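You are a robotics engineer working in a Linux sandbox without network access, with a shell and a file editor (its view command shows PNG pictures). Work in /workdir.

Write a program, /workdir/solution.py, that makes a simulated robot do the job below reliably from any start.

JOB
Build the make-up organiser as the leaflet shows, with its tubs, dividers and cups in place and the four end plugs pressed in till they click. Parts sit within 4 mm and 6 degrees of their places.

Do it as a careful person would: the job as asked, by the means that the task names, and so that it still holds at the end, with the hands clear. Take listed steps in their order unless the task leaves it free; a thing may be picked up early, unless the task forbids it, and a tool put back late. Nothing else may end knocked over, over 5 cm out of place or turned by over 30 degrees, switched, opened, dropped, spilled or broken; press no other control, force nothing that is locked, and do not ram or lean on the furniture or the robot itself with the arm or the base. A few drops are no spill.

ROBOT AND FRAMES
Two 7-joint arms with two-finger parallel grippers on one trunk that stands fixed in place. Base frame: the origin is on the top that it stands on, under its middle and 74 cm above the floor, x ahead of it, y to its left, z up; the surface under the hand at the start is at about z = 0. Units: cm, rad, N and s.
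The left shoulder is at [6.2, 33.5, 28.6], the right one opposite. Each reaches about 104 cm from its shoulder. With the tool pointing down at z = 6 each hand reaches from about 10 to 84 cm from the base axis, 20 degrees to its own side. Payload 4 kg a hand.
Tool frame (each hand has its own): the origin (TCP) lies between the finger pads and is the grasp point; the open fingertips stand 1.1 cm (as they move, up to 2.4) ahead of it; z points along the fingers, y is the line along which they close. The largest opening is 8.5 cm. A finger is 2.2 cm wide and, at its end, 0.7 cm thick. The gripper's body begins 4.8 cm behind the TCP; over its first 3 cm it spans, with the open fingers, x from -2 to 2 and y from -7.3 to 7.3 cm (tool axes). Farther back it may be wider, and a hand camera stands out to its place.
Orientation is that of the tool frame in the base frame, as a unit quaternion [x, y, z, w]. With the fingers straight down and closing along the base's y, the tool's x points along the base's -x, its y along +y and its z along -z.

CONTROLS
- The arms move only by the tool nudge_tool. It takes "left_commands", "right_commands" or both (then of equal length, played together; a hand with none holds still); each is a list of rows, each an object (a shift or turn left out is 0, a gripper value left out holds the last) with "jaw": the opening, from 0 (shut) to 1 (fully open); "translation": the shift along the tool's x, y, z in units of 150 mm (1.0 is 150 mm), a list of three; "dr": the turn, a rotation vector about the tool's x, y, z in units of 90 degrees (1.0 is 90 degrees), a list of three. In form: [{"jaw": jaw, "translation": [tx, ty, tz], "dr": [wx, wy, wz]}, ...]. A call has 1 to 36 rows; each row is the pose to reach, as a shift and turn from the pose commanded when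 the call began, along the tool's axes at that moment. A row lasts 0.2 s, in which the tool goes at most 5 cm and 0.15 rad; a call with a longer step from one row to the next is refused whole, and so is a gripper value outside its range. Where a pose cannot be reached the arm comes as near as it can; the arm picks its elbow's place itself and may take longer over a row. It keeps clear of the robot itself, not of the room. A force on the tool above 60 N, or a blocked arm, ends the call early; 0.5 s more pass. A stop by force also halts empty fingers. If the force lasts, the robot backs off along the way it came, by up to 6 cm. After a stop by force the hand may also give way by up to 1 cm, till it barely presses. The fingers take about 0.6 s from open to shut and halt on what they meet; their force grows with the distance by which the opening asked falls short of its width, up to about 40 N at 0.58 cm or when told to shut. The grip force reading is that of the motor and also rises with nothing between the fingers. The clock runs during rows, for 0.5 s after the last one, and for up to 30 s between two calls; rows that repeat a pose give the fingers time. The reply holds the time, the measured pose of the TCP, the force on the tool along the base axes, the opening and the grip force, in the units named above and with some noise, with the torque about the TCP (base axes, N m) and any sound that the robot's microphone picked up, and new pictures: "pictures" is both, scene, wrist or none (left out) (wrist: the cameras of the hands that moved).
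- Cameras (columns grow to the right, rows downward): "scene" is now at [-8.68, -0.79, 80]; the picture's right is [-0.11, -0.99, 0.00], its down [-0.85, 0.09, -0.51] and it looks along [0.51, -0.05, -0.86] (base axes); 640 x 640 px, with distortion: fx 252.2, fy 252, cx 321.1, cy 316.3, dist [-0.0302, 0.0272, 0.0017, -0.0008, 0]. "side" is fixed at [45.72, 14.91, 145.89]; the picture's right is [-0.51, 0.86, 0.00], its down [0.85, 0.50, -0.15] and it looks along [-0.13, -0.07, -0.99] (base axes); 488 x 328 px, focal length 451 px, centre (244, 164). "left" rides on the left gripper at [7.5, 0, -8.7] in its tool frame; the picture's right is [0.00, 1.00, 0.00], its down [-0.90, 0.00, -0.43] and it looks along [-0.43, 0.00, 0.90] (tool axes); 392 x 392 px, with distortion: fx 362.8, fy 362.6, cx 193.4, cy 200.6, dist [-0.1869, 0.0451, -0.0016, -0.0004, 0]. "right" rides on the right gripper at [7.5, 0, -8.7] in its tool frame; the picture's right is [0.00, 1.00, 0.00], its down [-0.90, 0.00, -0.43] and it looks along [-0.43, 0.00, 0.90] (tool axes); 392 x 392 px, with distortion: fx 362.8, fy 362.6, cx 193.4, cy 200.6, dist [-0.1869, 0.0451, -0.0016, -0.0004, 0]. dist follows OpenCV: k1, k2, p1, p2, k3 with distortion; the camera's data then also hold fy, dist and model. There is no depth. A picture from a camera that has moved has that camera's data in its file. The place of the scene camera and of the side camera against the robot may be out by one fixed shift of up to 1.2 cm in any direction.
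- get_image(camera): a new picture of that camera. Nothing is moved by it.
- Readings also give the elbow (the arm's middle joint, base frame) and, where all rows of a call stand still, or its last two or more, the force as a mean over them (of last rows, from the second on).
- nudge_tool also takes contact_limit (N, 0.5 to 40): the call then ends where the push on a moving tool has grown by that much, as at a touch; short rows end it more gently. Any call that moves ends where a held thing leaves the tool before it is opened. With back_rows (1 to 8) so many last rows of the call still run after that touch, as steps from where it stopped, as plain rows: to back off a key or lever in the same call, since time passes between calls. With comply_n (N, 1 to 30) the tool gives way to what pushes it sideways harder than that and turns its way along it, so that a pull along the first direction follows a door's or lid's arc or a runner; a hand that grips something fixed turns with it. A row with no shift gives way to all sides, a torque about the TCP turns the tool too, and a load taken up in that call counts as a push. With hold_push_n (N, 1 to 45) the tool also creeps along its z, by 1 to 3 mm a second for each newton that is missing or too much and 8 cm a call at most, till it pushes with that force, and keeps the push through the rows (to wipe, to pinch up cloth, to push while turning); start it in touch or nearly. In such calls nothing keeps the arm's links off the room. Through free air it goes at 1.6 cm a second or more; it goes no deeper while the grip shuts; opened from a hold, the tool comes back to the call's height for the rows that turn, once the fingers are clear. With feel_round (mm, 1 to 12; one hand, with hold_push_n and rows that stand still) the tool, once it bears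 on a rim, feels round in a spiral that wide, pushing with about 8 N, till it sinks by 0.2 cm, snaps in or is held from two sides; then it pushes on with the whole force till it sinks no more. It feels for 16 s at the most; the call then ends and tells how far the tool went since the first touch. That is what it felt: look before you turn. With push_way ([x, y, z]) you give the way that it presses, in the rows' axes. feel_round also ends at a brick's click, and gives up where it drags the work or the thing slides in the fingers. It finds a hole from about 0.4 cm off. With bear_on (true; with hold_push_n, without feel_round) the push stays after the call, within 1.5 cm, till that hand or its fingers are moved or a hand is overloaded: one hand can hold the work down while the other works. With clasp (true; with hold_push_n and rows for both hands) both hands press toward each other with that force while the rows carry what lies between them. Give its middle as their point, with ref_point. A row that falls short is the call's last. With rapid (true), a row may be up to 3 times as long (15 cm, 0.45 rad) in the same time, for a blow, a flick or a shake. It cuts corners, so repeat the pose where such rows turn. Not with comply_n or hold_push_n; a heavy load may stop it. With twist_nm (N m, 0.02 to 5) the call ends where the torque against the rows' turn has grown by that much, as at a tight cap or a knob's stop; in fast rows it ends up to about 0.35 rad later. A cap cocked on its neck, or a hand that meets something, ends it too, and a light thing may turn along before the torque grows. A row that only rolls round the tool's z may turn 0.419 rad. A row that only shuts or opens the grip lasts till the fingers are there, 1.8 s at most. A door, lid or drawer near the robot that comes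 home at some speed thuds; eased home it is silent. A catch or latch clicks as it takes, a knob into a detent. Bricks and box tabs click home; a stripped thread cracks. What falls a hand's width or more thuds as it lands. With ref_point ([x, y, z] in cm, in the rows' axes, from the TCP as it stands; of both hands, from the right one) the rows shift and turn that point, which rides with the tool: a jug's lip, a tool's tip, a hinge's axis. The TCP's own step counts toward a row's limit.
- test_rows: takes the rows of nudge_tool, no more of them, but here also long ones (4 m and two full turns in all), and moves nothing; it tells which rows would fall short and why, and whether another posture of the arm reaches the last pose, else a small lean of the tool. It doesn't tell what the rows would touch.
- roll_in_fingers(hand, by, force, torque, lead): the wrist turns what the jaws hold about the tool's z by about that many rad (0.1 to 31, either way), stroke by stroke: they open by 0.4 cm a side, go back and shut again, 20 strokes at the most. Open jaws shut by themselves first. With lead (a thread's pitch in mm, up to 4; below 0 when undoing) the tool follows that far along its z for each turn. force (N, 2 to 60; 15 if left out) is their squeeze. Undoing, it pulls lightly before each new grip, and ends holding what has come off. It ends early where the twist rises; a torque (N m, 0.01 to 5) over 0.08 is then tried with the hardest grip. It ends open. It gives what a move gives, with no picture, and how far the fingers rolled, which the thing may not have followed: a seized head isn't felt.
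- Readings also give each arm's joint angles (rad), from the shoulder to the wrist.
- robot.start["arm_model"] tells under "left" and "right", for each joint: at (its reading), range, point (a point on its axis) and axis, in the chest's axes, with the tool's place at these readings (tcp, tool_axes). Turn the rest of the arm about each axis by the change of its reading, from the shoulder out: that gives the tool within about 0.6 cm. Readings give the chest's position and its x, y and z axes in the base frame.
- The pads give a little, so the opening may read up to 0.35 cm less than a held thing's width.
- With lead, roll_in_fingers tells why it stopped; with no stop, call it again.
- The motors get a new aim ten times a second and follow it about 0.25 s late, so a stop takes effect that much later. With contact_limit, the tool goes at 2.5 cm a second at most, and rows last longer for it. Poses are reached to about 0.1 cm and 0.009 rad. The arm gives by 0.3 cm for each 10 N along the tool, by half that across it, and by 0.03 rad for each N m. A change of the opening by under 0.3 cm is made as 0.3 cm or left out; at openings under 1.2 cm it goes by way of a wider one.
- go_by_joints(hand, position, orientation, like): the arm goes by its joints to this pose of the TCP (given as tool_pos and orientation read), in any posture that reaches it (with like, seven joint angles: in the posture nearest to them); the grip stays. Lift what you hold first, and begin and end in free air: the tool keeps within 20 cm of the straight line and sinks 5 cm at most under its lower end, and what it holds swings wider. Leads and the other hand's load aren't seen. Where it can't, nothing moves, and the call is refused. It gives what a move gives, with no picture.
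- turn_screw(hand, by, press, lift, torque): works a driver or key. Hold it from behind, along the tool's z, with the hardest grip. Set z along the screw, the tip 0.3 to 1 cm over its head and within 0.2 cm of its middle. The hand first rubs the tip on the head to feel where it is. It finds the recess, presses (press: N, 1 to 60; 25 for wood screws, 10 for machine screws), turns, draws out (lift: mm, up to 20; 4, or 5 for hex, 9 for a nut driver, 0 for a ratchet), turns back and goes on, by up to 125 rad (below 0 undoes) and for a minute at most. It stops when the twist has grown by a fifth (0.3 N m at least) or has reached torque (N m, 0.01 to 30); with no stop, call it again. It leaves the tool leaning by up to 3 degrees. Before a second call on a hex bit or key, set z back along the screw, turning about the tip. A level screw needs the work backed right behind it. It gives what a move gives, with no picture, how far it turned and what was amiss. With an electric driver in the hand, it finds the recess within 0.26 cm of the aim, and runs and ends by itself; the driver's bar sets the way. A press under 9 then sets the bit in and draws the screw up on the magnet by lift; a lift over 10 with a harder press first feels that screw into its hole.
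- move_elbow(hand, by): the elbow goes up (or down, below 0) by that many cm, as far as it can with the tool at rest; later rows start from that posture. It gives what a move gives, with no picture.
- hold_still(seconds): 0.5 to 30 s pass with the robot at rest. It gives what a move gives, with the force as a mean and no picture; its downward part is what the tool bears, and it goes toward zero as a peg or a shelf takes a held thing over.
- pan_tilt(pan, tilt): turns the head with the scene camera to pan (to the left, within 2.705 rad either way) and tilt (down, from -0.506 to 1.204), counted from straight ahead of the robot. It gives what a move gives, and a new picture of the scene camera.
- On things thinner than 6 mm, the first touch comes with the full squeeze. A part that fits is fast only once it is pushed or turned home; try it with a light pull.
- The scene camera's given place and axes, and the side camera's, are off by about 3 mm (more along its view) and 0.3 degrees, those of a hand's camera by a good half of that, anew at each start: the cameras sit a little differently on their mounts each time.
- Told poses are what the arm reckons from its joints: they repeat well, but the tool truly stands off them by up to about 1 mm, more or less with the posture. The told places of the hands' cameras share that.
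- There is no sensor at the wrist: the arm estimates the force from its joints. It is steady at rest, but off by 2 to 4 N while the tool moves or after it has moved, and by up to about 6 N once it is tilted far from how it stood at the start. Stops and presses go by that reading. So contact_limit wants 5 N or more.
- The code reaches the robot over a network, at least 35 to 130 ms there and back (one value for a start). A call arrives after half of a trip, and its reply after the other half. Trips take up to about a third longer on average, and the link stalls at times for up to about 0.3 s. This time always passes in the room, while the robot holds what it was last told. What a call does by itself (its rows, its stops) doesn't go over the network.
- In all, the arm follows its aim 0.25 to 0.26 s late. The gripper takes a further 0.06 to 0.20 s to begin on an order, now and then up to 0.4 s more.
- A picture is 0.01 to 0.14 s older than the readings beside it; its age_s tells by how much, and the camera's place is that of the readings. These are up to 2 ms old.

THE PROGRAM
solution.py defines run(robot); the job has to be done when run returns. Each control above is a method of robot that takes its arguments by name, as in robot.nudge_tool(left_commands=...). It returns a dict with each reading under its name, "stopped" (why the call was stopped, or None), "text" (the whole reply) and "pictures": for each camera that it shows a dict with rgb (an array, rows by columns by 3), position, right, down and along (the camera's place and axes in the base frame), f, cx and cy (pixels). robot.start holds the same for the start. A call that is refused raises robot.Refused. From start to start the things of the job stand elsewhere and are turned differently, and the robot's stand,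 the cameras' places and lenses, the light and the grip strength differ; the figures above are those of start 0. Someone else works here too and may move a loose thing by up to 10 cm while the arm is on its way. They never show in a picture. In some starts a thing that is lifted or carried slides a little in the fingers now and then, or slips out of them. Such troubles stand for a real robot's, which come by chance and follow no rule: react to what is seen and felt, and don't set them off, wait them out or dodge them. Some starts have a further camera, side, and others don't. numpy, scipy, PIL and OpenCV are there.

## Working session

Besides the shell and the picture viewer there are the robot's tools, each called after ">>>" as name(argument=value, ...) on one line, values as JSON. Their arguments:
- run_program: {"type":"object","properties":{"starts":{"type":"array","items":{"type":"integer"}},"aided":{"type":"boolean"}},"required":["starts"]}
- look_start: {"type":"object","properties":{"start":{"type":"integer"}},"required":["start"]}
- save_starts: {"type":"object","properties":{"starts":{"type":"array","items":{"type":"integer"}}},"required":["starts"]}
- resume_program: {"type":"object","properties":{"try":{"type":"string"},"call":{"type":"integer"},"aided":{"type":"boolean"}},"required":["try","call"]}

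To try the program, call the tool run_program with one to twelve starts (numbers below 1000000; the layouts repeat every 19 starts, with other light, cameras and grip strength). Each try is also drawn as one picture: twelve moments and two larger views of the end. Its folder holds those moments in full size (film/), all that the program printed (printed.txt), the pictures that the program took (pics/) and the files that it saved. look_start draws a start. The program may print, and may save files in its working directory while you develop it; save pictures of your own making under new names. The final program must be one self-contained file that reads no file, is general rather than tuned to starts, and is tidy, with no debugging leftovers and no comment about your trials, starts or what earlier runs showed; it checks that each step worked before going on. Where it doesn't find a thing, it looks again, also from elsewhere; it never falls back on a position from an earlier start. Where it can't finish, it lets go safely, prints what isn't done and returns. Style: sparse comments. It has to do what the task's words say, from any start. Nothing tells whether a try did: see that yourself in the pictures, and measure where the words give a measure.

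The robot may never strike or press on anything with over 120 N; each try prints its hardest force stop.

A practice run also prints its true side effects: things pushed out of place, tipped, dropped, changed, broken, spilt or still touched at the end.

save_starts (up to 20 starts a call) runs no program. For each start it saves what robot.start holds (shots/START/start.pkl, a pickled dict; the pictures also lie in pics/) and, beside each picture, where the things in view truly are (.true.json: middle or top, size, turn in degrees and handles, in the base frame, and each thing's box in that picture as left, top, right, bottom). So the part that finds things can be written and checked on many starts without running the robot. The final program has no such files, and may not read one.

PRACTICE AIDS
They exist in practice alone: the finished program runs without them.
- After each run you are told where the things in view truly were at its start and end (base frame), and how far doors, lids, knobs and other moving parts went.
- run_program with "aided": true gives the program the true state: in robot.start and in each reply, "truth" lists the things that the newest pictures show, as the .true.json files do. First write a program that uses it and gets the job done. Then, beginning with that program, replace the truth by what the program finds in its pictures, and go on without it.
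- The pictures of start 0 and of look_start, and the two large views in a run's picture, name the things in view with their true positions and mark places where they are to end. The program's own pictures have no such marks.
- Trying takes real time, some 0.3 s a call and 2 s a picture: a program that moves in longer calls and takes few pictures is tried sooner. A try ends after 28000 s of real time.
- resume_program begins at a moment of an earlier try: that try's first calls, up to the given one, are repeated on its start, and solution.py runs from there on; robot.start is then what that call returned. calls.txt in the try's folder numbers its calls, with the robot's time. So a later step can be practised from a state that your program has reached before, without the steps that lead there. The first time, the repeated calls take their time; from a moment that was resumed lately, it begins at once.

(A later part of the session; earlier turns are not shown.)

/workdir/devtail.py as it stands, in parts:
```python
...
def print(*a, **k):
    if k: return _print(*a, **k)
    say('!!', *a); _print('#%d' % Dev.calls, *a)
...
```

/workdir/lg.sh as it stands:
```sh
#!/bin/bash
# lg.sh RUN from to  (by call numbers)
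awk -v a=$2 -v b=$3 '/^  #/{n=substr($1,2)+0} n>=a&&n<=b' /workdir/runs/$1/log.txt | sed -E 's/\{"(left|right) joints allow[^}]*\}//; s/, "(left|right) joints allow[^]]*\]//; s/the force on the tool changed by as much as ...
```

```bash
cd /workdir && ./lg.sh 031_start30 30 135 170 | head -170
```

```text
 #30 135/343s r n16 at [34.62 -24.29 13.03] F [-1. 1. .] gap 8.51 q3 -.8 
 #31 137/345s r n9 at [37.75 -25.25 12.92] F [-. -1. -1.] gap 8.51 q3 -1.0 
 #32 139/347s move_ r n0 {'by': 20} at [37.66 -25.24 12.9 ] F [. -1. .] gap 8.51 q3 -.4 
 #33 143/349s r n14 at [41.97 -35.55 25.07] F [. -. -1.] gap 8.51 q3 -.2 
 #34 146/351s r n11 at [45.01 -43.01 31.96] F [. . .] gap 8.51 q3 .0 
 #35 150/355s r n20 at [36.2 -22.62 13.4 ] F [1. -1. -1.] gap 8.51 q3 .0 
 #36 154/358s r n14 at [36.31 -22.15 13.46] F [2. -1. .] gap 8.51 q3 -.2 
 #37 156/359s r n8 at [36.4 -22.03 13.49] F [1. -1. .] gap 8.51 q3 -.2 
 found v31-37 on None: plu82[36. -22.3 1.9] DOUBT MISSING ['divider', 'plug']
 #38 166/389s r n12 at [44.94 -43.02 32.03] F [. 1. -.] gap 8.51 q3 -.0 
 #39 170/392s l n18 at [20.05 16.16 12.9 ] F [. -. 1.] gap 8.51 q3 -.4 
 #40 175/395s l n17 at [20.68 17.17 13.13] F [. -1. .] gap 8.51 q3 -.6 
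 #41 178/397s l n12 at [21.35 18.21 13.31] F [-. -1. -.] gap 8.51 q3 -.8 
 #42 181/400s l n13 at [21.69 18.74 13.41] F [-1. -1. 1.] gap 8.51 q3 -.9 
 #43 185/402s l n16 at [34.97 32.58 24.89] F [1. -1. .] gap 8.51 q3 -.6 
 #44 188/405s l n13 at [44.98 42.98 31.98] F [-. -2. 1.] gap 8.51 q3 -.4 
 #45 190/406s go_by l n0 at [44.98 42.99 31.99] F [. -2. 1.] gap 8.51 q3 .0 
 #46 194/409s l n17 at [22.49 18.74 13.46] F [2. -1. 1.] gap 8.51 q3 -.4 
 found v39-46 on None: plu75[26.4 18.2 1.9] plu70[22. 19.3 1.9] DOUBT MISSING ['divider']
 #47 207/446s l n15 at [44.89 43.19 32. ] F [1. -1. -.] gap 8.51 q3 .0 
 #48 211/449s r n14 at [27.65 -28.8 15.06] F [2. -2. -.] gap 8.51 q3 -.1 
 #49 215/452s r n16 at [27.66 -25.72 15.08] F [1. -1. -1.] gap 8.51 q3 -.3 
 #50 218/455s r n14 at [26.08 -28.44 15.11] F [2. -. -.] gap 8.51 q3 -.0 
 #51 222/458s r n13 at [25. -30.46 15.12] F [1. -. -.] gap 8.51 q3 .2 
 found v48-51 on None: div66[24.7 -27.4 2.6] DOUBT MISSING []
== tub after call 51
 #52 227/468s r n15 at [29.58 -12.29 16.14] F [2. -2. -1.] gap 8.51 q3 -.2 
 #53 231/470s r n13 at [34.56 6.76 16.95] F [2. -1. -1.] gap 8.51 q3 -.4 
 #54 232/472s r n5 at [34.63 7.41 17.06] F [2. -1. -.] gap 8.51 q3 -.4 
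 fit0 measure_stack v[54] d [-.03 -.06 -. ] r [. -. .] s .82 at [28.43 -1.41 -. ]
 job right tub78[24.8 -44.4 2.5] tilt 25 in part 25 open 1.6 pick
 #55 238/476s r n22 at [27.25 -44.41 13.31] F [3. -. -1.] gap 8.51 q3 -.1 
 locate [-.06 -.16 .03] [24.72 -44.61 .51] .85
 #56 240/479s r n8 at [25.37 -48.11 8.32] F [2. -1. .] gap 1.60 q3 -.1 
 locate [.02 -.01 . ] [24.73 -44.61 .51] .82
 #57 243/481s r n10 {lim8} at [25.34 -48.04 4.88] F [2. -1. .] gap 1.60 q3 -.0 
 #58 245/483s r n3 at [25.34 -48.04 4.88] F [2. -1. 1.] gap .28 q3 -.0 
 #59 246/485s r n4 at [25.4 -48.06 7.05] F [2. -1. -3.] gap .28 q3 -.0 
 #60 254/494s r n35 at [34.93 -5.33 7. ] F [2. -. 1.] gap .28 q3 -.4 
 fit1 check_grip v[60] d [.07 . -.01] r [.3 .3 -.3] s .29 at [31.79 -3.72 2.64]
 grip [.29 .5 .74 .32 .07] [-.03 -.12 -.71]
 fit2 measure_stack v[60] d [.02 .05 -. ] r [. . .1] s .70 at [28.45 -1.37 -. ]
 #61 261/502s r n30 {lim10} at [34.83 -5.21 5.78] F [2. -2. 7.] gap .36 q3 -.4 
 #62 262/504s r n5 {'hold_push_n': 10} at [34.83 -5.22 5.74] F [2. -3. 10.] gap .36 q3 -.4 
 pushed [-.18 -.08 -.14]
 #63 265/507s r n3 at [34.83 -5.21 5.83] F [2. . -.] gap 1.68 q3 -.4 
 #64 266/508s r n4 at [34.76 -5.11 8.4 ] F [1. -2. -2.] gap 1.68 q3 -.4 
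 #65 269/510s r n8 at [33.14 -1.81 13.71] F [2. -. .] gap 8.48 q3 -.4 
 fit3 measure_stack v[65] d [-.01 -.01 -. ] r [. -. -.] s .78 at [28.45 -1.37 -. ]
 fit4 measure_seated v[65] d [-.14 .07 .27] r [1.1 .9 -. ] s .80 at [31.61 -3.62 1.07]
 seated [.16 .02 .27] .8
 #66 273/513s r n17 at [33.76 -2.92 13.78] F [1. -1. -1.] gap 8.48 q3 -.7 
 #67 277/516s r n16 at [34.21 -3.74 13.68] F [1. . -.] gap 8.48 q3 -1.1 
 #68 281/520s r n16 at [38.7 -19.91 21.88] F [1. 1. -.] gap 8.48 q3 -1.0 
 #69 284/522s r n11 at [42.92 -35.27 28.99] F [. . -.] gap 8.48 q3 -.6 
 #70 286/524s r n10 at [45.03 -42.96 32.03] F [. -1. -.] gap 8.48 q3 -.5 
 #71 288/525s go_by r n0 at [45. -42.97 31.98] F [-. -1. -1.] gap 8.48 q3 .0 
 #72 293/529s r n19 at [32.99 -3.08 13.88] F [2. -1. -.] gap 8.48 q3 -.3 
 #73 296/531s r n14 at [32.28 -4.37 13.84] F [1. -1. .] gap 8.48 q3 -.1 
 #74 300/534s r n13 at [31.78 -5.18 13.88] F [. -. -1.] gap 8.48 q3 .0 
 fit5 measure_stack v[65, 67, 72, 74] d [.01 -.01 -.01] r [. -. .] s .79 at [28.46 -1.38 -.01]
 fit6 measure_seated v[65, 72, 74, 67] d [-.15 .17 .37] r [2.2 2.2 -.2] s .77 at [31.58 -3.5 1.16]
 seated [.22 -.05 .37] .77
!! Trouble: the tub doesn't sit in its place.
== recover after call 74
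 #75 304/537s r n16 at [41.97 -34.18 28.9 ] F [-. 1. -1.] gap 8.48 q3 .2 
 #76 306/539s r n7 at [45. -43.02 31.94] F [1. . .] gap 8.48 q3 .2 
 #77 310/542s l n17 at [33.22 41.46 34.54] F [1. -1. 1.] gap 8.51 q3 -.2 
 #78 312/544s l n9 at [29.97 40.98 34.96] F [1. -. 1.] gap 8.51 q3 -.3 
 #79 315/546s l n10 at [47.99 42. 34.92] F [. -2. .] gap 8.51 q3 -.3 
 #80 318/549s l n11 at [46. 22.92 35.03] F [-. -1. .] gap 8.51 q3 -.4 
 #81 320/551s l n10 at [42.05 5.03 34.96] F [1. -. 1.] gap 8.51 q3 -.4 
 #82 323/553s l n9 at [28. 4.99 34.94] F [. -1. 1.] gap 8.51 q3 -.5 
 #83 326/555s l n10 at [30.09 23.04 35.03] F [-. -1. 2.] gap 8.51 q3 -.4 
 #84 330/558s l n17 at [41.8 38.65 32.88] F [. -1. .] gap 8.51 q3 .2 
 #85 332/560s l n7 at [44.92 42.99 32. ] F [. -. .] gap 8.51 q3 .2 
 #86 336/562s r n17 at [33.24 -41.44 34.56] F [1. -. .] gap 8.48 q3 -.1 
 #87 339/564s r n9 at [30.06 -40.99 34.97] F [2. . 1.] gap 8.48 q3 -.2 
 #88 341/567s r n10 at [48.05 -41.94 34.9 ] F [-. -1. .] gap 8.48 q3 -.2 
 #89 344/569s r n11 at [45.93 -23.08 34.95] F [1. -1. .] gap 8.48 q3 -.3 
 #90 347/571s r n11 at [42.01 -4.95 35.04] F [1. -1. .] gap 8.48 q3 -.3 
 #91 350/574s r n9 at [28.02 -5.03 35. ] F [1. -. .] gap 8.48 q3 -.3 
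 #92 352/576s r n10 at [30.04 -23.02 34.99] F [1. -. -.] gap 8.48 q3 -.2 
 fit7 measure_seated v[82, 91, 81, 90] d [.27 -.14 -1.23] r [-.4 -.6 -.4] s .54 at [25.4 .82 -.43]
 fit8 measure_seated v[91, 82, 90, 81] d [.27 .06 .09] r [-. .9 -.1] s .85 at [32.03 -3.68 .88]
 fit9 measure_stack v[91, 82, 81, 90] d [.02 .02 -. ] r [. . -.2] s .69 at [28.47 -1.36 -. ]
 found v78-92 on None: DOUBT tub82[31.7 -3.5 3.5]/172 tub74[31.9 -3.7 3.2]/4 MISSING ['tub']
 #93 366/597s r n19 at [31.76 -11.3 24.03] F [1. -2. 1.] gap 8.48 q3 -.3 
 #94 370/600s r n17 at [32.89 -2.77 14.55] F [2. -2. 1.] gap 8.48 q3 -.4 
 #95 374/603s r n17 at [33.24 -2.58 14.42] F [1. -1. .] gap 8.48 q3 -.7 
 #96 377/605s r n12 at [33.7 -2.48 14.41] F [. -1. .] gap 8.48 q3 -1.1 
 #97 380/608s r n13 at [33.81 -2.31 14.38] F [. -1. 1.] gap 8.48 q3 -1.2 
 #98 384/611s r n16 at [37.62 -16.32 21.03] F [. -. -1.] gap 8.48 q3 -1.2 
 #99 386/612s move_ r n0 {'by': 20} at [37.62 -16.29 21. ] F [. -. -.] gap 8.48 q3 -.7 
 #100 389/614s r n11 at [41.5 -30.27 27.08] F [. 1. -1.] gap 8.48 q3 -.4 
 #101 393/616s r n15 at [44.97 -42.99 31.99] F [. . .] gap 8.48 q3 -.1 
 #102 397/620s r n20 at [32.46 -4.82 14.45] F [1. -1. -.] gap 8.48 q3 -.2 
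 found v94-102 on None: tub75[31.7 -3.5 3.4]/8 DOUBT MISSING []
== tub after call 102
 job right tub75[31.7 -3.5 3.4]/8 tilt 13 in part 15 open 1.6 pick
 #103 404/627s r n17 at [32.36 -4.42 14.53] F [1. -. -1.] gap 8.48 q3 -.4 
 #104 406/629s r n11 at [32.07 -4.01 14.61] F [1. -1. -.] gap 8.48 q3 -.7 
 #105 410/632s r n17 at [31.91 -3.66 14.64] F [. -1. -.] gap 8.48 q3 -.9 
 locate [-.09 -.09 -.02] [31.38 -3.72 1.46] .77
 #106 413/634s r n7 at [34.29 .2 10.13] F [. -1. .] gap 1.57 q3 -.8 
 locate [-.04 .1 -.02] [31.35 -3.62 1.44] .67
 #107 417/637s r n15 {lim8} at [34.33 .22 5.22] F [1. . .] gap 1.57 q3 -.8 
 #108 418/638s r n3 at [34.33 .21 5.22] F [1. . .] gap .28 q3 -.8 
 #109 420/640s r n4 at [34.36 .22 7.5 ] F [1. -. -2.] gap .28 q3 -.8 
 #110 423/644s r n12 at [27.35 4.75 6.82] F [. -. -1.] gap .28 q3 -.8 
 fit10 check_grip v[110] d [.03 .03 -.01] r [.1 .9 .2] s .74 at [25.06 1.05 2.51]
 grip [.74 .42 .06 .09 .27] [-.06 .08 .01]
 fit11 measure_stack v[110] d [-.05 -.12 -. ] r [-. -. -.2] s .63 at [28.42 -1.48 -. ]
 #111 429/651s r n28 {lim10} at [27.31 4.46 5.07] F [2. 1. 8.] gap .36 q3 -.8 
 #112 431/653s r n5 {'hold_push_n': 10} at [27.35 4.46 4.96] F [1. 1. 9.] gap .36 q3 -.8 
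 pushed [.05 -.2 -.15]
 #113 433/655s r n3 at [27.31 4.51 5.1 ] F [-. -1. .] gap 1.68 q3 -.8 
 #114 435/656s r n5 at [27.22 4.4 8.4 ] F [-. 1. -1.] gap 1.68 q3 -.8 
 #115 439/659s r n18 at [35.72 -18.4 20.66] F [. . -1.] gap 1.68 q3 -.7 
 #116 443/661s r n14 at [44.81 -42.43 31.83] F [-. . -1.] gap 1.68 q3 -.3 
 #117 444/662s r n3 at [44.98 -42.98 31.96] F [-. . .] gap 1.68 q3 -.3 
 #118 446/663s go_by r n0 at [44.96 -43.01 31.99] F [-. -1. -.] gap 1.68 q3 -.0 
 #119 450/667s r n16 at [35.12 -21.8 23.95] F [. -2. -.] gap 8.48 q3 -.4 
 #120 454/669s r n14 at [24.71 .73 14.41] F [-. -1. 1.] gap 8.48 q3 -.7 
 #121 455/671s r n5 at [24.54 1.29 14. ] F [1. -2. 1.] gap 8.48 q3 -.7 
 fit12 measure_stack v[121] d [.06 .04 -.01] r [. . .2] s .76 at [28.48 -1.45 -.01]
 fit13 measure_seated v[121] d [-.16 -.17 .27] r [-1.2 1. .4] s .77 at [24.95 .71 1.06]
 seated [.03 .23 .27] .77
 #122 460/674s r n16 at [34.47 -19.92 23.36] F [. -1. -1.] gap 8.48 q3 -.4 
 #123 463/676s r n14 at [44.79 -42.42 31.98] F [. 1. -.] gap 8.48 q3 -.0 
 #124 464/678s r n3 at [45.03 -42.95 31.97] F [. -. .] gap 8.48 q3 .0 
 #125 468/680s l n16 at [37.82 25.67 25.09] F [2. -1. .] gap 8.51 q3 -.1 
 #126 471/682s l n11 at [30.95 9.15 18. ] F [1. -. 1.] gap 8.51 q3 -.5 
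 #127 474/685s l n12 at [27.55 .98 13.7 ] F [1. -1. .] gap 8.51 q3 -.6 
 #128 478/688s l n17 at [27.19 1.17 13.75] F [1. -1. 1.] gap 8.51 q3 -.2 
 #129 481/690s l n12 at [26.85 1.46 13.77] F [. -. .] gap 8.51 q3 .0 
 #130 486/694s l n19 at [26.43 1.66 13.89] F [-. -. .] gap 8.51 q3 .2 
 #131 489/696s l n14 at [25.69 .31 13.9 ] F [-. -2. .] gap 8.51 q3 .0 
 #132 492/699s l n13 at [25.17 -.57 13.86] F [-. -1. 2.] gap 8.51 q3 -.1 
 fit14 measure_stack v[121, 127, 130, 132] d [.01 .04 -.02] r [. -. .1] s .75 at [28.48 -1.41 -.02]
 fit15 measure_seated v[132, 130, 127, 121] d [-.22 -.17 .36] r [-2. 1.4 .1] s .75 at [24.88 .72 1.14]
 seated [.08 .26 .36] .75
!! Trouble: the tub doesn't sit in its place.
== recover after call 132
 #133 497/703s l n16 at [40.37 32.8 28.81] F [1. -1. 1.] gap 8.51 q3 .3 
 #134 500/705s l n7 at [45.07 43.1 32. ] F [1. -. -1.] gap 8.51 q3 .5 
 #135 502/706s go_by l n0 at [44.98 42.97 31.96] F [. -. .] gap 8.51 q3 .0 
```

```bash
cd /workdir && cat st.py; cat vf.py; cat devtail.py | head -120
```

```text
"""offline access to saved states"""
from dev import *
import io,zlib
from vf import lv,fits,mk
class FakeRobot:
    Refused=KeyError
    start=pickle.load(open('/workdir/shots/0/start.pkl','rb'))
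class Unpick(pickle.Unpickler):
    def persistent_load(s,i): return FakeRobot if i=='robot' else FakeRobot.start if i=='reply' else globals()[i[6:]] if i.startswith('class') else SHAPES[i[6:]]
def state(run,n):
    b=Unpick(io.BytesIO(zlib.decompress(open(f'runs/{run}/state{n:03d}.bin','rb').read()))).load()
    for a in b.arms: a.home=Arm(FakeRobot,a.name,a.side).home; a.swivel=0
    b.scene.__dict__.setdefault('racks',[])
    return b
def tl(T): return round(np.sign(-T[2, 0]) * np.arccos(-T[2, 2] * .99999) / DEG)
def vs(run,a,b): return [lv(run,n) for n in range(a,b+1) if os.path.exists(f'runs/{run}/x{n:03d}.pkl')]
def ps(p): return '%s%d%s%s' % (p.kind[:3], 100 * p.score, p.middle.round(1), '' if p.pose[2, 2] > .999 else '/%.0f' % (np.arccos(max(-1, p.pose[2, 2])) / DEG))
def crops(views,shape,T,half=45,z=4):
    out=[]
    for v in views:
        c=v.project(apply(T,shape.middle)); M=np.array([[z,0,z*(half-c[0])],[0,z,z*(half-c[1])]],float)
        im=cv2.warpAffine(v.rgb,M,(2*half*z,)*2,flags=cv2.INTER_CUBIC).clip(0,255).astype(np.uint8)
        for q in outline(shape,T,v,(),np.eye(4))[0]: cv2.circle(im,tuple(np.round(M@[*q,1]).astype(int)),1,(0,0,255),-1)
        out.append(im)
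    return np.hstack(out)
"""vf.py RUN fit numbers... : overlays"""
from dev import *
def lv(run,n):
    p,d,h,m,c=pickle.load(open(f'runs/{run}/x{n:03d}.pkl','rb')); cam=Camera(); cam.mount,cam.cast=m,c
    v=View({**d,'pictures':{h:p}},h,cam); v.n=n; v.d=d; return v
def mk(d):
    s=Shape(); s.__dict__.update(d); return s
def fits(run): return pickle.load(open(f'runs/{run}/fits.pkl','rb'))
if __name__=='__main__':
    import os; os.system('rm -f v/o.png'); run=sys.argv[1]; F=fits(run); ims=[]; lab=[]
    for a in sys.argv[2:]:
        if a[0]=='v' and not os.path.exists('runs/%s/x%03d.pkl'%(run,int(a[1:]))): print('no',a); continue
        if a[0]=='v': v=lv(run,int(a[1:])); ims.append(draw(v,[])); lab.append(a); continue
        vs,sh,g,T,cov=F[int(a)]; v=lv(run,vs[-1]); im=draw(v,[])
        for U,col in((T,(0,255,0)),):
            for q in outline(mk(sh),U,v,[(mk(c),W) for c,W in cov],np.eye(4))[0]: cv2.circle(im,tuple(np.round((q+.5)*2-.5).astype(int)),2,col,-1)
        ims.append(im); lab.append('fit%s v%d'%(a,vs[-1]))
    n=len(ims); mont(ims,min(n,2 if n<5 else 3),784 if n<3 else 620 if n<5 else 500,'v/o.png',lab)


# ================================================================ dev only
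import pickle, time, base64, zlib, traceback, sys, io
np.set_printoptions(precision=2, suppress=True, linewidth=200)
class Dev:
    calls = 0; views = 0; log = open('log.txt', 'w'); t0 = time.time(); robot = None
def say(*a):
    _print(*a, file=Dev.log, flush=True)
class Spy:
    def __init__(s, robot): s._r = robot; s.start = robot.start; s.Refused = robot.Refused
    def __getattr__(s, name):
        def f(**kw):
            Dev.calls += 1
            try: r = getattr(s._r, name)(**kw)
            except s._r.Refused as e:
                say('  #%d %s REFUSED %s' % (Dev.calls, name, e)); raise
            if name == 'get_image': return r
            h = kw.get('hand') or ('left' if 'left_commands' in kw else 'right')
            opts = {k: v for k, v in kw.items() if not k.endswith('commands') and k not in ('push_way', 'pictures', 'hand', 'position', 'orientation', 'like')}
            extra = {k: v for k, v in r.items() if not k.startswith('stopped in') and not k.startswith(('left', 'right', 'chest', 'head')) and k not in ('t', 'text', 'pictures', 'truth', 'hardest press of base, trunk or arm so far', 'stops so far') and v}
            say('  #%d %.0f/%.0fs %s %s n%d %s at %s F %s gap %.2f q3 %.1f %s' % (Dev.calls, r['t'], time.time() - Dev.t0, name[:5], h[0], len(kw.get(h + '_commands', [])), opts or '', np.array(r[h + '_tool_pos']), np.array(r[h + '_ft_force']).round(0), r[h + '_finger_gap'], r[h + '_joint angles'][2], extra or ''))
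            Dev.last = r
            return r
        return f
_view_init = View.__init__
def _vi(self, reply, hand, camera, *a):
    _view_init(self, reply, hand, camera, *a); self.n = Dev.calls
    p = dict(reply['pictures'][hand])
    pickle.dump((p, {k: v for k, v in reply.items() if k != 'pictures'}, hand, camera.mount, camera.cast), open('x%03d.pkl' % Dev.calls, 'wb'))
View.__init__ = _vi
_fit = fit
Dev.fits = []
def fit(shape, guess, views, spread, search=(), frame=None, cover=()):
    T, s = _fit(shape, guess, views, spread, search, frame, cover)
    who = sys._getframe(1).f_code.co_name
    if who not in ('settle', 'seat_by_fingers') and (who != 'check_grip' or spread[2] < .1):
        F = pose(apply(guess, shape.middle)) if frame is None else frame
        D = inverse(F) @ T @ inverse(guess) @ F
        say('    fit%d %s v%s d %s r %s s %.2f at %s' % (len(Dev.fits), who, [v.n for v in views], D[:3, 3], (turn_of(D) / DEG).round(1), s, T[:3, 3]))
        Dev.fits.append(([v.n for v in views], dict(shape.__dict__), guess, T, [(dict(c.__dict__), U) for c, U in cover or []]))
    return T, s
def _note(self, *a):
    say('   ', *a)
Builder.note = _note
class Pick(pickle.Pickler):
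    def persistent_id(s, o):
        if isinstance(o, Spy): return 'robot'
        if isinstance(o, type) and o.__name__ in globals() and globals()[o.__name__] is o and o.__name__ != 'Rotation': return 'class ' + o.__name__
        if isinstance(o, Shape):
            for k in SHAPES:
                if SHAPES[k] is o: return 'shape ' + k
        if isinstance(o, dict) and 'pictures' in o: return 'reply'
class Unpick(pickle.Unpickler):
    def persistent_load(s, i):
        return Dev.robot if i == 'robot' else Dev.robot.start if i == 'reply' else globals()[i[6:]] if i.startswith('class') else SHAPES[i[6:]]
def save_state(b):
    f = io.BytesIO(); Pick(f).dump(b); open('state%03d.bin' % Dev.calls, 'wb').write(zlib.compress(f.getvalue()))
_advance = Builder.advance
def _ad(self, seats):
    save_state(self); say('== %s after call %d' % (seats[0].kind, Dev.calls)); return _advance(self, seats)
Builder.advance = _ad
_recover = Builder.recover
def _re(self):
    save_state(self); say('== recover after call %d' % Dev.calls); return _recover(self)
Builder.recover = _re
def tl(T): return round(np.sign(-T[2, 0]) * np.arccos(-T[2, 2] * .99999) / DEG)
def ps(p): return '%s%d%s%s' % (p.kind[:3], 100 * p.score, p.middle.round(1), '' if p.pose[2, 2] > .999 else '/%.0f' % (np.arccos(max(-1, p.pose[2, 2])) / DEG))
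_grab = Builder.grab
def _gr(self, arm, part, G, opening, *a):
    say('   job', arm.name, ps(part), 'tilt', tl(part.pose @ G), 'in part', tl(G), 'open %.1f' % opening, sys._getframe(1).f_code.co_name); return _grab(self, arm, part, G, opening, *a)
Builder.grab = _gr
_discover = Scene.discover
def _di(self, views, platform=None, close_to=None):
    old = list(self.parts); r = _discover(self, views, platform, close_to); new = [p for p in self.parts if p not in old]
    say('   found v%s-%s on %s:' % (views[0].n if views else '', views[-1].n if views else '', platform and platform.kind), ' '.join(map(ps, new)) if len(new) < 9 else len(new), 'DOUBT', ' '.join(map(ps, r[:4])), 'MISSING', [k for k in STOCK if self.missing(k)]); return r
Scene.discover = _di
_call = Arm.call
Dev.errs = []
def _ca(self, path, gap=None, **o):
    a = self.aim; r = _call(self, path, gap, **o)
    Dev.errs.append((Dev.calls, self.name, a, path[-1], self.at, r, list(o), self.reply[self.name + '_joint angles'])); return r
Arm.call = _ca
_print = print
def print(*a, **k):
    if k: return _print(*a, **k)
    say('!!', *a); _print('#%d' % Dev.calls, *a)
def resume(b):
    b.troubles = b.in_a_row = 0
    if not b.scene.built or globals().get('RESURVEY') or not b.attempt(b.work):
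        while b.in_a_row < 3 and not b.attempt(b.recover, b.survey, b.work): pass
    b.attempt(b.recover); print('built', len(b.scene.built))
_run = run
def run(robot):
    Dev.robot = Spy(robot); Dev.t0 = time.time()
    try:
        if RESUME:
            Dev.calls = RESUME[0]
            b = Unpick(io.BytesIO(zlib.decompress(base64.b64decode(RESUME[1])))).load()
            for a in b.arms: a.read(Dev.robot.start); a.home = Arm(Dev.robot, a.name, a.side).home
            b.scene.__dict__.setdefault('racks', [])
            for p in b.scene.parts: p.__dict__.setdefault('clicked', p in b.scene.built)
            (globals().get('experiment') or resume)(b)
        else:
            _run(Dev.robot)
    except Exception:
        say(traceback.format_exc()); _print(traceback.format_exc()[-200:])
    pickle.dump(Dev.fits, open('fits.pkl', 'wb')); pickle.dump(Dev.errs, open('errs.pkl', 'wb'))
    print('calls', Dev.calls, 'real %.0f s' % (time.time() - Dev.t0))
```

```bash
cd /workdir && for s in 30 31 32 33 34 35 37 38 39 40 41 42; do echo "-- $s"; ./lg.sh 031_start$s 0 9999 150 | awk '/^== /{on=($2=="tub")} on' | grep -E 'job|grip \[|pushed|seated \[|hold_push' | sed -E 's/.*(F \[[^]]*\] gap [.0-9]*).*/ \1/' | tr '\n' ' ' | sed 's/ job/\njob/g'; echo; done
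```

```text
-- 30

job right tub78[24.8 -44.4 2.5] tilt 25 in part 25 open 1.6 pick  grip [.29 .5 .74 .32 .07] [-.03 -.12 -.71]  F [2. -3. 10.] gap .36  pushed [-.18 -.08 -.14]  seated [.16 .02 .27] .8  seated [.22 -.05 .37] .77 
job right tub75[31.7 -3.5 3.4]/8 tilt 13 in part 15 open 1.6 pick  grip [.74 .42 .06 .09 .27] [-.06 .08 .01]  F [1. 1. 9.] gap .36  pushed [.05 -.2 -.15]  seated [.03 .23 .27] .77  seated [.08 .26 .36] .75 
job left tub75[20.7 42.6 2.5] tilt 35 in part 35 open 1.6 pick  grip [.72 .41 .03 .05 .16] [-.01 -.07 -.03]  F [2. 1. 10.] gap .28  pushed [-.15 -.1 .03]  seated [-. .04 .04] .77 
-- 31

job left tub75[24.4 46.5 2.5] tilt 25 in part 25 open 1.6 pick  grip [.61 .42 .05 .1 .25] [.14 -. -.04]  F [-1. 2. 10.] gap .29  pushed [.14 .21 -.02]  seated [-. .04 .03] .77 
job right tub80[22.6 -36.5 2.5] tilt 25 in part 25 open 1.6 pick  grip [.68 .66 .27 .27 .33] [.17 .16 -.03]  F [3. -. 9.] gap .32  pushed [.02 .22 .3 ]  grip [.71 .66 .26 .26 .26] [-.11 .01 -.06]  F [3. . 8.] gap .32  pushed [-.05 .17 .21]  seated [-.01 .08 .07] .74 
-- 32

job left tub82[30.9 48.8 2.5] tilt 15 in part 15 open 1.6 pick  grip [.72 .6 .11 .09 .14] [-.08 .02 -.01]  F [-1. 3. 10.] gap .29  pushed [-.14 -.16 .03]  seated [-.01 .05 .04] .78 
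job right tub77[27.3 -36. 2.5] tilt 15 in part 15 open 1.6 pick  grip [.6 .6 .14 .01 .21] [.11 . -.01]  F [2. -4. 10.] gap .29  pushed [-.08 .14 -.01]  seated [.08 .09 .01] .79 
-- 33

job left tub80[30.8 48.8 2.5] tilt 15 in part 15 open 1.6 pick  grip [.72 .47 .1 .11 .16] [-.05 .04 -. ]  F [-1. 2. 10.] gap .29  pushed [-.14 .09 .01]  seated [-.02 -. .07] .81 
job right tub75[28.8 -36.2 2.5] tilt 15 in part 15 open 1.6 pick  grip [.77 .63 .31 .28 .05] [.05 .03 .02]  F [-1. . 9.] gap .29  pushed [-.16 -.04 .03]  seated [.05 -.02 .02] .77 
-- 34

job left tub74[25.8 53.8 2.5] tilt 15 in part 15 open 1.6 pick  grip [.66 .48 .1 .16 .15] [-.07 .03 .02]  F [-. 2. 11.] gap .29  pushed [-.16 -.19 -. ]  seated [-. .06 .02] .78 
job right tub75[24. -34.4 2.5] tilt 25 in part 25 open 1.6 pick  grip [.74 .38 .06 .06 .18] [.03 .05 .02]  F [. -5. 9.] gap .29  pushed [-.24 .1 -.03]  seated [-.01 .05 .05] .89 
-- 35

job left tub74[27.9 38.5 2.5] tilt 25 in part 25 open 1.6 pick  grip [.72 .45 .15 .22 .3 ] [.03 .01 .02]  F [-3. . 10.] gap .27  pushed [.07 .21 -.05]  seated [-.02 -.05 -.02] .86 
-- 37

job left tub77[25.9 48.4 2.5] tilt 15 in part 15 open 1.6 pick  grip [.84 .63 .27 .13 .12] [.04 -. -.03]  F [2. 1. 11.] gap .32  pushed [-.15 -.15 -.02]  seated [-.03 -. .03] .79 
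job right tub82[25.3 -38.7 2.5] tilt 15 in part 15 open 1.6 pick  grip [.23 .08 .02 .04 .06] [-.12 -.05 .05]  F [-3. -2. 7.] gap .00  pushed [.05 -.44 -1.82]  seated [.02 -.25 -.23] .0  seated [.06 -.18 .06] .01 
job right tub82[21.4 -38. 2.5] tilt 25 in part 25 open 1.6 pick  grip [.8 .62 .26 .33 .28] [.03 -.01 .01] 
job right tub76[17.2 -3.9 2. ] tilt 15 in part 15 open 1.6 pick  grip [.69 .49 .1 .06 .14] [-.06 -.04 .03]  F [-3. 1. 8.] gap .29  pushed [-.05 -.13 .03]  seated [-.01 -.02 .1 ] .72 
-- 38

job left tub76[30.1 33.9 2.4] tilt 15 in part 15 open 1.6 pick  grip [.74 .75 .36 .15 .15] [. .16 -.26]  F [2. 3. 7.] gap .35  pushed [-.13 .17 -.15]  seated [-. -.08 .21] .68  seated [-.12 -.02 .45] .72 
job right tub79[29.4 -46.8 2.5] tilt 15 in part 15 open 1.6 pick  grip [.51 .29 .21 .23 .27] [-.23 -.08 .04]  F [-4. -1. 10.] gap .28  pushed [.02 .16 .07]  seated [.02 .03 .06] .87 
-- 39

job right tub78[26.1 -32.7 2.5] tilt 25 in part 25 open 1.6 pick  grip [.61 .53 .02 -.02 .23] [-.05 .02 .02]  F [-2. -1. 10.] gap .32  pushed [-.22 -.14 . ]  seated [.02 -.05 .12] .74 
-- 40

job left tub74[22.9 54.1 2.5] tilt 15 in part 15 open 1.6 pick  grip [.71 .5 .2 .14 .15] [.02 .05 -.01]  F [-2. 1. 8.] gap .28  pushed [-.23 .02 .05]  seated [.01 -.05 .08] .7 
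job right tub75[21.7 -32.5 2.5] tilt 35 in part 35 open 1.6 pick  grip [.78 .5 .06 .09 .15] [.08 -.06 .02]  F [-. 4. 9.] gap .28  pushed [.07 .26 .05]  seated [-.01 .1 .02] .87 
-- 41

job right tub73[24.5 -40.6 2.5] tilt 25 in part 25 open 1.6 pick  grip [.76 .6 .08 .03 .21] [.01 .02 .01]  F [-1. -1. 9.] gap .26  pushed [.16 .13 -.01]  seated [-.02 .02 .04] .74 
job left tub78[25.9 43.7 2.5] tilt 25 in part 25 open 1.6 pick  grip [.75 .57 .09 .02 .22] [-.03 -.03 .02]  F [1. 1. 10.] gap .26  pushed [-.1 .21 -.01]  seated [.01 .2 .02] .79 
-- 42

job left tub78[24.4 41.7 2.5] tilt 25 in part 25 open 1.6 pick  grip [.59 .45 .17 .23 .17] [.07 -.04 .03]  F [-3. 6. 10.] gap .29  pushed [.14 -.15 .05]  seated [-. .01 .05] .71 
job right tub78[24.9 -43.2 2.4] tilt 25 in part 25 open 1.6 pick  grip [.76 .46 .11 .12 .12] [.01 .05 .04]  F [2. -3. 10.] gap .29  pushed [-.06 -.22 .01]  seated [-. .17 .05] .75 
```

```bash
cd /workdir && python vf.py 031_start30 1 6 10 15
```

```text
(no output)
```

View /workdir/v/o.png

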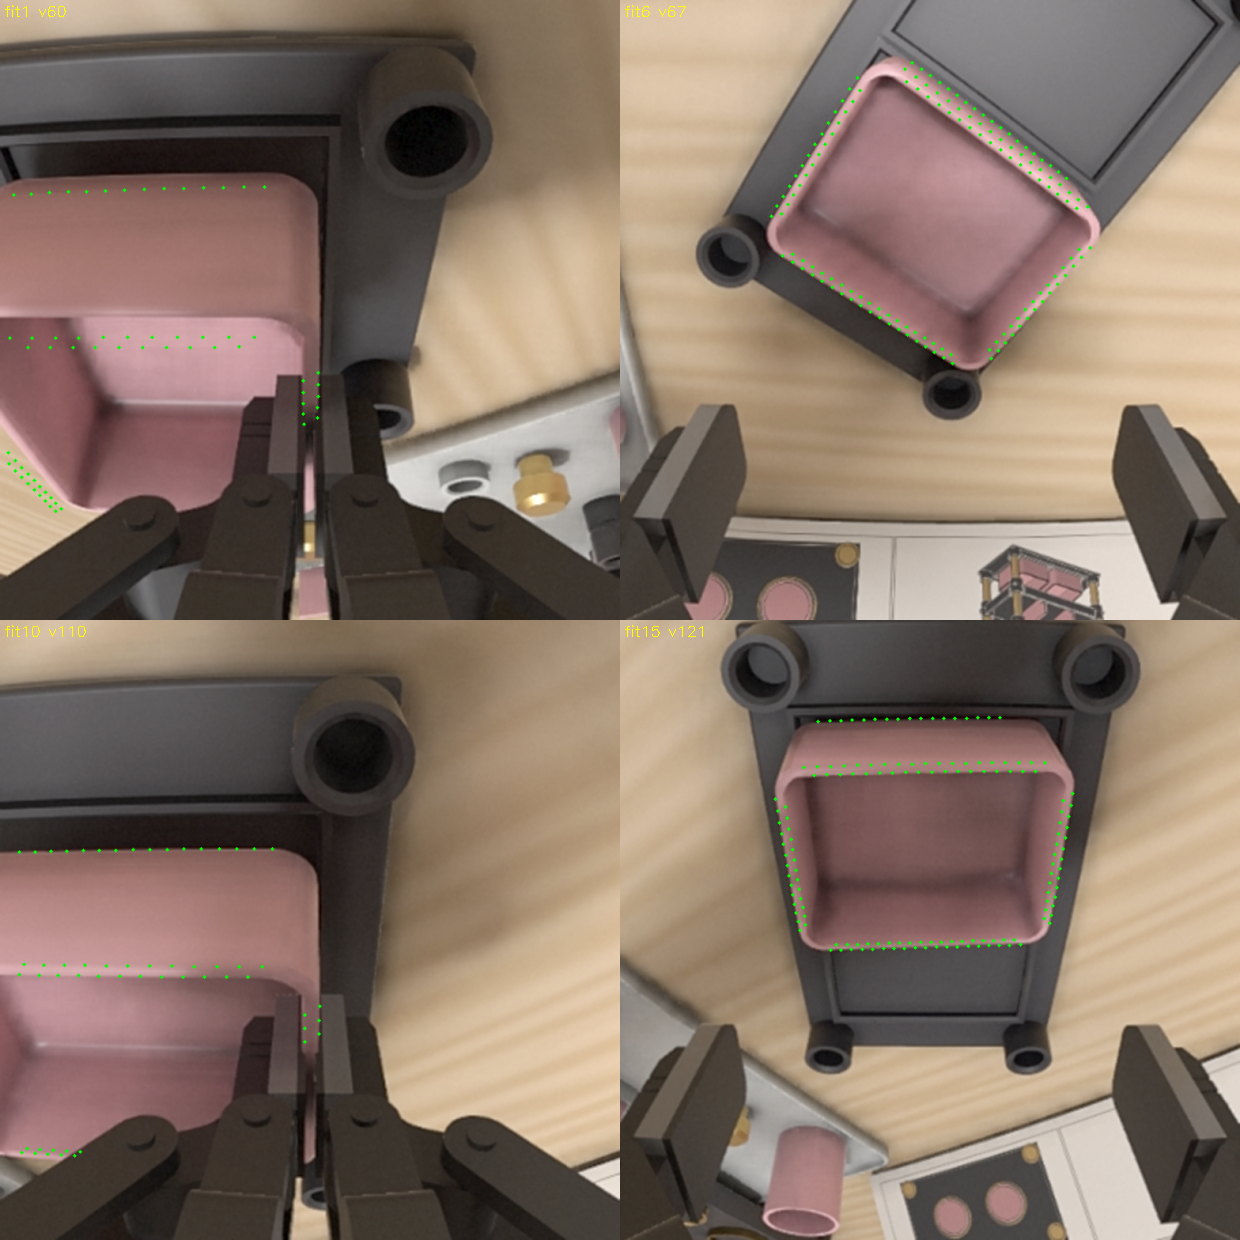

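```bash
cd /workdir && cat > q1.py <<'E'
from st import *
for run,ns in (('031_start30',(60,65,74,110,121,132)),('031_start38',range(55,100))):
    for v in (vs(run,n,n) for n in ns):
        if not v: continue
        v=v[0]
        t=v.d.get('truth')
        print(run,v.n,[(x['name'][:9],x.get('middle'),x.get('turn',x.get('turned')),x.get('size')) for x in (t if isinstance(t,list) else t.values()) if 'tub' in x['name'] or 'base' in x['name']])
print(v.d['truth'][0])
E
python q1.py 2>&1 | cut -c1-400; ./lg.sh 031_start38 55 100 150 | head -50
```

```text
031_start30 60 [('rack base', None, None, [22.0, 13.1, 2.6]), ('little tu', None, None, [7.2, 9.0, 4.0]), ('little tu', None, None, [7.2, 9.0, 4.0])]
031_start30 65 [('rack base', None, None, [22.0, 13.1, 2.6]), ('little tu', None, None, [7.2, 9.0, 4.0]), ('little tu', None, None, [7.2, 9.0, 4.0])]
031_start30 74 [('rack base', None, None, [22.0, 13.1, 2.6]), ('little tu', None, None, [7.2, 9.0, 4.0]), ('little tu', None, None, [7.2, 9.0, 4.0])]
031_start30 110 [('rack base', None, None, [22.0, 13.1, 2.6]), ('little tu', None, None, [7.2, 9.0, 4.0]), ('little tu', None, None, [7.2, 9.0, 4.0])]
031_start30 121 [('rack base', None, None, [22.0, 13.1, 2.6]), ('little tu', None, None, [7.2, 9.0, 4.0]), ('little tu', None, None, [7.2, 9.0, 4.0])]
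031_start30 132 [('rack base', None, None, [22.0, 13.1, 2.6]), ('little tu', None, None, [7.2, 9.0, 4.0]), ('little tu', None, None, [7.2, 9.0, 4.0])]
031_start38 55 [('rack base', None, None, [22.0, 13.1, 2.6]), ('little tu', None, None, [7.2, 9.0, 4.0]), ('little tu', None, None, [7.2, 9.0, 4.0])]
031_start38 58 [('rack base', None, None, [22.0, 13.1, 2.6]), ('little tu', None, None, [7.2, 9.0, 4.0]), ('little tu', None, None, [7.2, 9.0, 4.0])]
031_start38 60 [('rack base', None, None, [22.0, 13.1, 2.6]), ('little tu', None, None, [7.2, 9.0, 4.0]), ('little tu', None, None, [7.2, 9.0, 4.0])]
031_start38 61 [('rack base', None, None, [22.0, 13.1, 2.6]), ('little tu', None, None, [7.2, 9.0, 4.0]), ('little tu', None, None, [7.2, 9.0, 4.0])]
031_start38 66 [('rack base', None, None, [22.0, 13.1, 2.6]), ('little tu', None, None, [7.2, 9.0, 4.0]), ('little tu', None, None, [7.2, 9.0, 4.0])]
031_start38 72 [('rack base', None, None, [22.0, 13.1, 2.6]), ('little tu', None, None, [7.2, 9.0, 4.0]), ('little tu', None, None, [7.2, 9.0, 4.0])]
031_start38 77 [('rack base', None, None, [22.0, 13.1, 2.6]), ('little tu', None, None, [7.2, 9.0, 4.0]), ('little tu', None, None, [7.2, 9.0, 4.0])]
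031_start38 81 [('rack base', None, None, [22.0, 13.1, 2.6]), ('little tu', None, None, [7.2, 9.0, 4.0]), ('little tu', None, None, [7.2, 9.0, 4.0])]
031_start38 83 [('rack base', None, None, [22.0, 13.1, 2.6]), ('little tu', None, None, [7.2, 9.0, 4.0]), ('little tu', None, None, [7.2, 9.0, 4.0])]
031_start38 87 [('rack base', None, None, [22.0, 13.1, 2.6]), ('little tu', None, None, [7.2, 9.0, 4.0]), ('little tu', None, None, [7.2, 9.0, 4.0])]
031_start38 88 [('rack base', None, None, [22.0, 13.1, 2.6]), ('little tu', None, None, [7.2, 9.0, 4.0]), ('little tu', None, None, [7.2, 9.0, 4.0])]
031_start38 89 [('rack base', None, None, [22.0, 13.1, 2.6]), ('little tu', None, None, [7.2, 9.0, 4.0]), ('little tu', None, None, [7.2, 9.0, 4.0])]
031_start38 90 [('rack base', None, None, [22.0, 13.1, 2.6]), ('little tu', None, None, [7.2, 9.0, 4.0]), ('little tu', None, None, [7.2, 9.0, 4.0])]
031_start38 91 [('rack base', None, None, [22.0, 13.1, 2.6]), ('little tu', None, None, [7.2, 9.0, 4.0]), ('little tu', None, None, [7.2, 9.0, 4.0])]
031_start38 92 [('rack base', None, None, [22.0, 13.1, 2.6]), ('little tu', None, None, [7.2, 9.0, 4.0]), ('little tu', None, None, [7.2, 9.0, 4.0])]
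031_start38 96 [('rack base', None, None, [22.0, 13.1, 2.6]), ('little tu', None, None, [7.2, 9.0, 4.0]), ('little tu', None, None, [7.2, 9.0, 4.0])]
031_start38 97 [('rack base', None, None, [22.0, 13.1, 2.6]), ('little tu', None, None, [7.2, 9.0, 4.0]), ('little tu', None, None, [7.2, 9.0, 4.0])]
031_start38 98 [('rack base', None, None, [22.0, 13.1, 2.6]), ('little tu', None, None, [7.2, 9.0, 4.0]), ('little tu', None, None, [7.2, 9.0, 4.0])]
031_start38 99 [('rack base', None, None, [22.0, 13.1, 2.6]), ('little tu', None, None, [7.2, 9.0, 4.0]), ('little tu', None, None, [7.2, 9.0, 4.0])]
{'name': 'rack base', 'centre': [31.6, -8.3, 1.3], 'size': [22.0, 13.1, 2.6], 'yaw': 10.0, 'tilt': 0, 'foot_top_z': [0.0, 2.6]}
 #55 226/449s l n15 at [21.72 18.22 13.88] F [-2. 1. .] gap 8.50 q3 .0 
 found v51-55 on None: plu84[21.8 21.4 1.3] DOUBT MISSING []
== tub after call 55
 #56 238/473s l n16 at [26.33 4.09 16.03] F [. 1. -1.] gap 8.50 q3 -.2 
 #57 241/476s l n12 at [31.26 -10.42 17.98] F [. -. -1.] gap 8.50 q3 -.4 
 #58 244/478s l n11 at [33.1 -15.99 18.62] F [1. 1. -1.] gap 8.50 q3 -.5 
 fit0 measure_stack v[58] d [-.1 -.15 -.01] r [-. -. -.2] s .79 at [31.62 -8.38 -.01]
 job left tub76[30.1 33.9 2.4] tilt 15 in part 15 open 1.6 pick
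 #59 248/481s l n15 at [30.7 29.12 14.46] F [-1. -1. .] gap 8.50 q3 -.2 
 #60 249/483s l n6 at [30.73 33.85 13.63] F [-1. . .] gap 8.50 q3 -.1 
 locate [. -.36 .01] [30.1 33.54 .44] .8
 #61 252/485s l n8 at [30.48 37.01 8.28] F [. -. 1.] gap 1.57 q3 -.1 
 locate [.02 -.02 .04] [30.12 33.52 .48] .77
 #62 255/487s l n10 {lim8} at [30.48 36.99 4.83] F [-. 1. .] gap 1.57 q3 -.1 
 #63 257/489s l n3 at [30.47 36.99 4.82] F [-. 1. .] gap .28 q3 -.1 
 #64 258/491s l n4 at [30.46 36.96 7.05] F [-. . .] gap .28 q3 -.1 
 #65 264/497s l n28 at [38.46 -3.71 8.97] F [-. 2. -.] gap .28 q3 -.4 
 #66 267/500s l n10 at [39.14 -7.44 6.85] F [1. . -1.] gap .28 q3 -.4 
 fit1 check_grip v[66] d [-.02 -.03 -. ] r [.2 -.7 -. ] s .74 at [35.66 -7.55 2.53]
 grip [.74 .75 .36 .15 .15] [. .16 -.26]
 fit2 measure_stack v[66] d [-.07 .1 -. ] r [. . .3] s .75 at [31.55 -8.28 -. ]
 #67 273/507s l n28 {lim10} at [38.89 -7.38 5.36] F [. 3. 6.] gap .32 q3 -.5 
 #68 275/509s l n5 {'hold_push_n': 10} at [38.94 -7.37 5.23] F [2. 3. 7.] gap .35 q3 -.5 
 pushed [-.13 .17 -.15]
 #69 277/511s l n3 at [38.95 -7.35 5.34] F [1. . -.] gap 1.68 q3 -.5 
 #70 278/512s l n4 at [38.76 -7.4 8.25] F [-. 1. -2.] gap 1.68 q3 -.5 
 #71 279/513s l n1 at [38.93 -7.37 8.79] F [-. . -2.] gap 1.68 q3 -.5 
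 #72 281/515s l n7 at [35.64 -7.86 14.02] F [-. 1. -.] gap 8.50 q3 -.5 
 fit3 measure_stack v[72] d [-. -.03 -.01] r [-. -. -.] s .83 at [31.54 -8.31 -.01]
 fit4 measure_seated v[72] d [.01 -.08 .21] r [-. -.1 -.4] s .68 at [35.59 -7.68 1. ]
 seated [-. -.08 .21] .68
 #73 285/518s l n16 at [44.11 38.7 31.32] F [2. 1. .] gap 8.50 q3 -.1 
 #74 286/519s l n4 at [45.03 42.89 32.09] F [. -. -.] gap 8.50 q3 -.1 
 #75 290/521s r n16 at [42.13 -28.43 25.13] F [. -2. 2.] gap 8.50 q3 -.5 
 #76 293/523s r n11 at [39.34 -14.46 17.99] F [1. -3. 1.] gap 8.50 q3 -.8 
 #77 296/526s r n12 at [38.03 -7.65 13.68] F [1. -3. .] gap 8.50 q3 -.9 
 #78 300/528s r n16 at [40.92 -22.25 21.89] F [. 1. 2.] gap 8.50 q3 -.6 
 #79 303/530s r n11 at [43.61 -36.04 28.99] F [-1. -. .] gap 8.50 q3 -.3 
 #80 305/532s r n10 at [45.03 -42.97 31.95] F [. -1. .] gap 8.50 q3 -.2 
 #81 310/535s r n18 at [36.73 -6.84 13.93] F [2. -1. -1.] gap 8.50 q3 -.4 
 #82 313/538s r n14 at [36.07 -8.23 13.87] F [. -1. -1.] gap 8.50 q3 -.3 
 #83 316/541s r n13 at [35.55 -9. 13.82] F [1. -2. 2.] gap 8.50 q3 -.1 
 fit5 measure_stack v[72, 77, 81, 83] d [.07 .05 -.02] r [-. -. -.] s .77 at [31.62 -8.26 -.02]
 fit6 measure_seated v[83, 81, 77, 72] d [-.11 -.04 .45] r [-.1 .1 -.1] s .72 at [35.53 -7.59 1.23]
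 seated [-.12 -.02 .45] .72
!! Trouble: the tub doesn't sit in its place.
== recover after call 83
 #84 320/544s r n16 at [42.82 -35.15 28.91] F [-. -. .] gap 8.50 q3 -.1 
 #85 322/545s r n7 at [45.03 -43.01 31.94] F [-1. -1. 2.] gap 8.50 q3 -.0 
 #86 326/548s l n17 at [33.28 41.31 34.58] F [-1. -1. -1.] gap 8.50 q3 -.2 
```

```bash
cd /workdir && cat > q1.py <<'E'
from st import *
for run,ns in (('031_start30',(54,60,65,74,110,121,132,170,200)),('031_start38',(58,66,72,83,99,110,130))):
    for v in (vs(run,n,n) for n in ns):
        if not v: continue
        v=v[0]
        t=v.d.get('truth')
        print(run,v.n,[(x['name'][:8],x['centre'],x['yaw'],x['tilt']) for x in t if 'tub' in x['name'] and abs(x['centre'][1])<20 or 'base' in x['name']])
E
python q1.py 2>&1 | cut -c1-400; ./lg.sh 031_start38 96 125 150 | grep -v '^ #' | head -50; python vf.py 031_start38 1 4 6
```

```text
031_start30 54 [('rack bas', [28.5, -1.4, 1.3], 145.0, 0)]
031_start30 60 [('rack bas', [28.5, -1.4, 1.3], 145.0, 0), ('little t', [31.8, -3.8, 4.1], -35.0, 1)]
031_start30 65 [('rack bas', [28.5, -1.4, 1.3], 145.0, 0), ('little t', [31.7, -3.6, 3.1], -35.0, 4)]
031_start30 74 [('rack bas', [28.5, -1.4, 1.3], 145.0, 0), ('little t', [31.7, -3.6, 3.1], -35.0, 4)]
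031_start30 110 [('rack bas', [28.5, -1.4, 1.3], 145.0, 0), ('little t', [25.0, 1.1, 4.6], -35.0, 1)]
031_start30 121 [('rack bas', [28.5, -1.4, 1.3], 145.0, 0), ('little t', [24.9, 0.8, 3.1], -35.0, 3)]
031_start30 132 [('rack bas', [28.5, -1.4, 1.3], 145.0, 0), ('little t', [24.9, 0.8, 3.1], -35.0, 3)]
031_start30 170 [('rack bas', [28.4, -1.4, 1.3], 145.0, 0), ('little t', [31.7, -3.9, 2.8], 145.0, 0), ('little t', [24.9, 0.8, 3.1], -36.0, 3)]
031_start38 58 [('rack bas', [31.6, -8.3, 1.3], 10.0, 0)]
031_start38 66 [('rack bas', [31.6, -8.3, 1.3], 10.0, 0), ('little t', [35.7, -7.7, 4.6], -170.0, 1)]
031_start38 72 [('rack bas', [31.6, -8.3, 1.3], 10.0, 0), ('little t', [35.5, -7.6, 3.1], -170.0, 4)]
031_start38 83 [('rack bas', [31.6, -8.3, 1.3], 10.0, 0), ('little t', [35.5, -7.6, 3.1], -170.0, 4)]
031_start38 99 [('rack bas', [31.6, -8.3, 1.3], 10.0, 0), ('little t', [35.5, -7.6, 3.1], -170.0, 4)]
 fit7 measure_seated v[99, 100, 90, 91] d [-.1 -.02 -.05] r [-. 1.5 -.1] s .85 at [35.49 -7.57 .73]
 fit8 measure_seated v[100, 99, 101, 91] d [.07 .06 -.33] r [.5 . -.2] s .47 at [27.66 -8.89 .45]
 fit9 measure_stack v[100, 99, 91, 101] d [.11 .02 -.01] r [. -. -.] s .69 at [31.73 -8.24 -.01]
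 found v87-101 on None: cup72[44.7 17.3 3.5] DOUBT MISSING []
== tub after call 101
 fit10 measure_stack v[103] d [-.06 .03 -. ] r [. -. -.] s .78 at [31.67 -8.21 -. ]
 job right tub79[29.4 -46.8 2.5] tilt 15 in part 15 open 1.6 pick
 locate [.03 -.06 .02] [29.44 -46.84 .54] .73
 locate [-. . -.01] [29.44 -46.83 .54] .75
 fit11 check_grip v[112] d [-.21 .03 -. ] r [-.3 -.5 -.1] s .51 at [27.44 -9.05 2.5 ]
 grip [.51 .29 .21 .23 .27] [-.23 -.08 .04]
 fit12 measure_stack v[112] d [-.02 .12 . ] r [-. . .7] s .76 at [31.64 -8.09 . ]
 pushed [.02 .16 .07]
 fit13 measure_stack v[117] d [.31 .19 -.01] r [. -. -.3] s .86 at [31.96 -7.9 -.01]
 fit14 measure_seated v[117] d [.02 .03 .06] r [-.2 .9 . ] s .87 at [27.92 -8.61 .86]
 seated [.02 .03 .06] .87
== post after call 117
 job right pos74[32.9 -35.5 4.8] tilt 15 in part 15 open 2.9 pick
 locate [-.08 -.05 -. ] [32.87 -35.57 .51] .78
 locate [-. -.01 -. ] [32.87 -35.58 .51] .74
 fit15 check_grip v[124] d [-.01 -. -.03] r [.2 -.1 -. ] s .70 at [40.65 -.92 3.83]
 grip [.7 .26 .16 .15 .13] [.02 .03 .03]
 fit16 measure_stack v[124] d [-.01 -.03 -. ] r [-. . -.3] s .56 at [31.95 -7.93 -. ]
```

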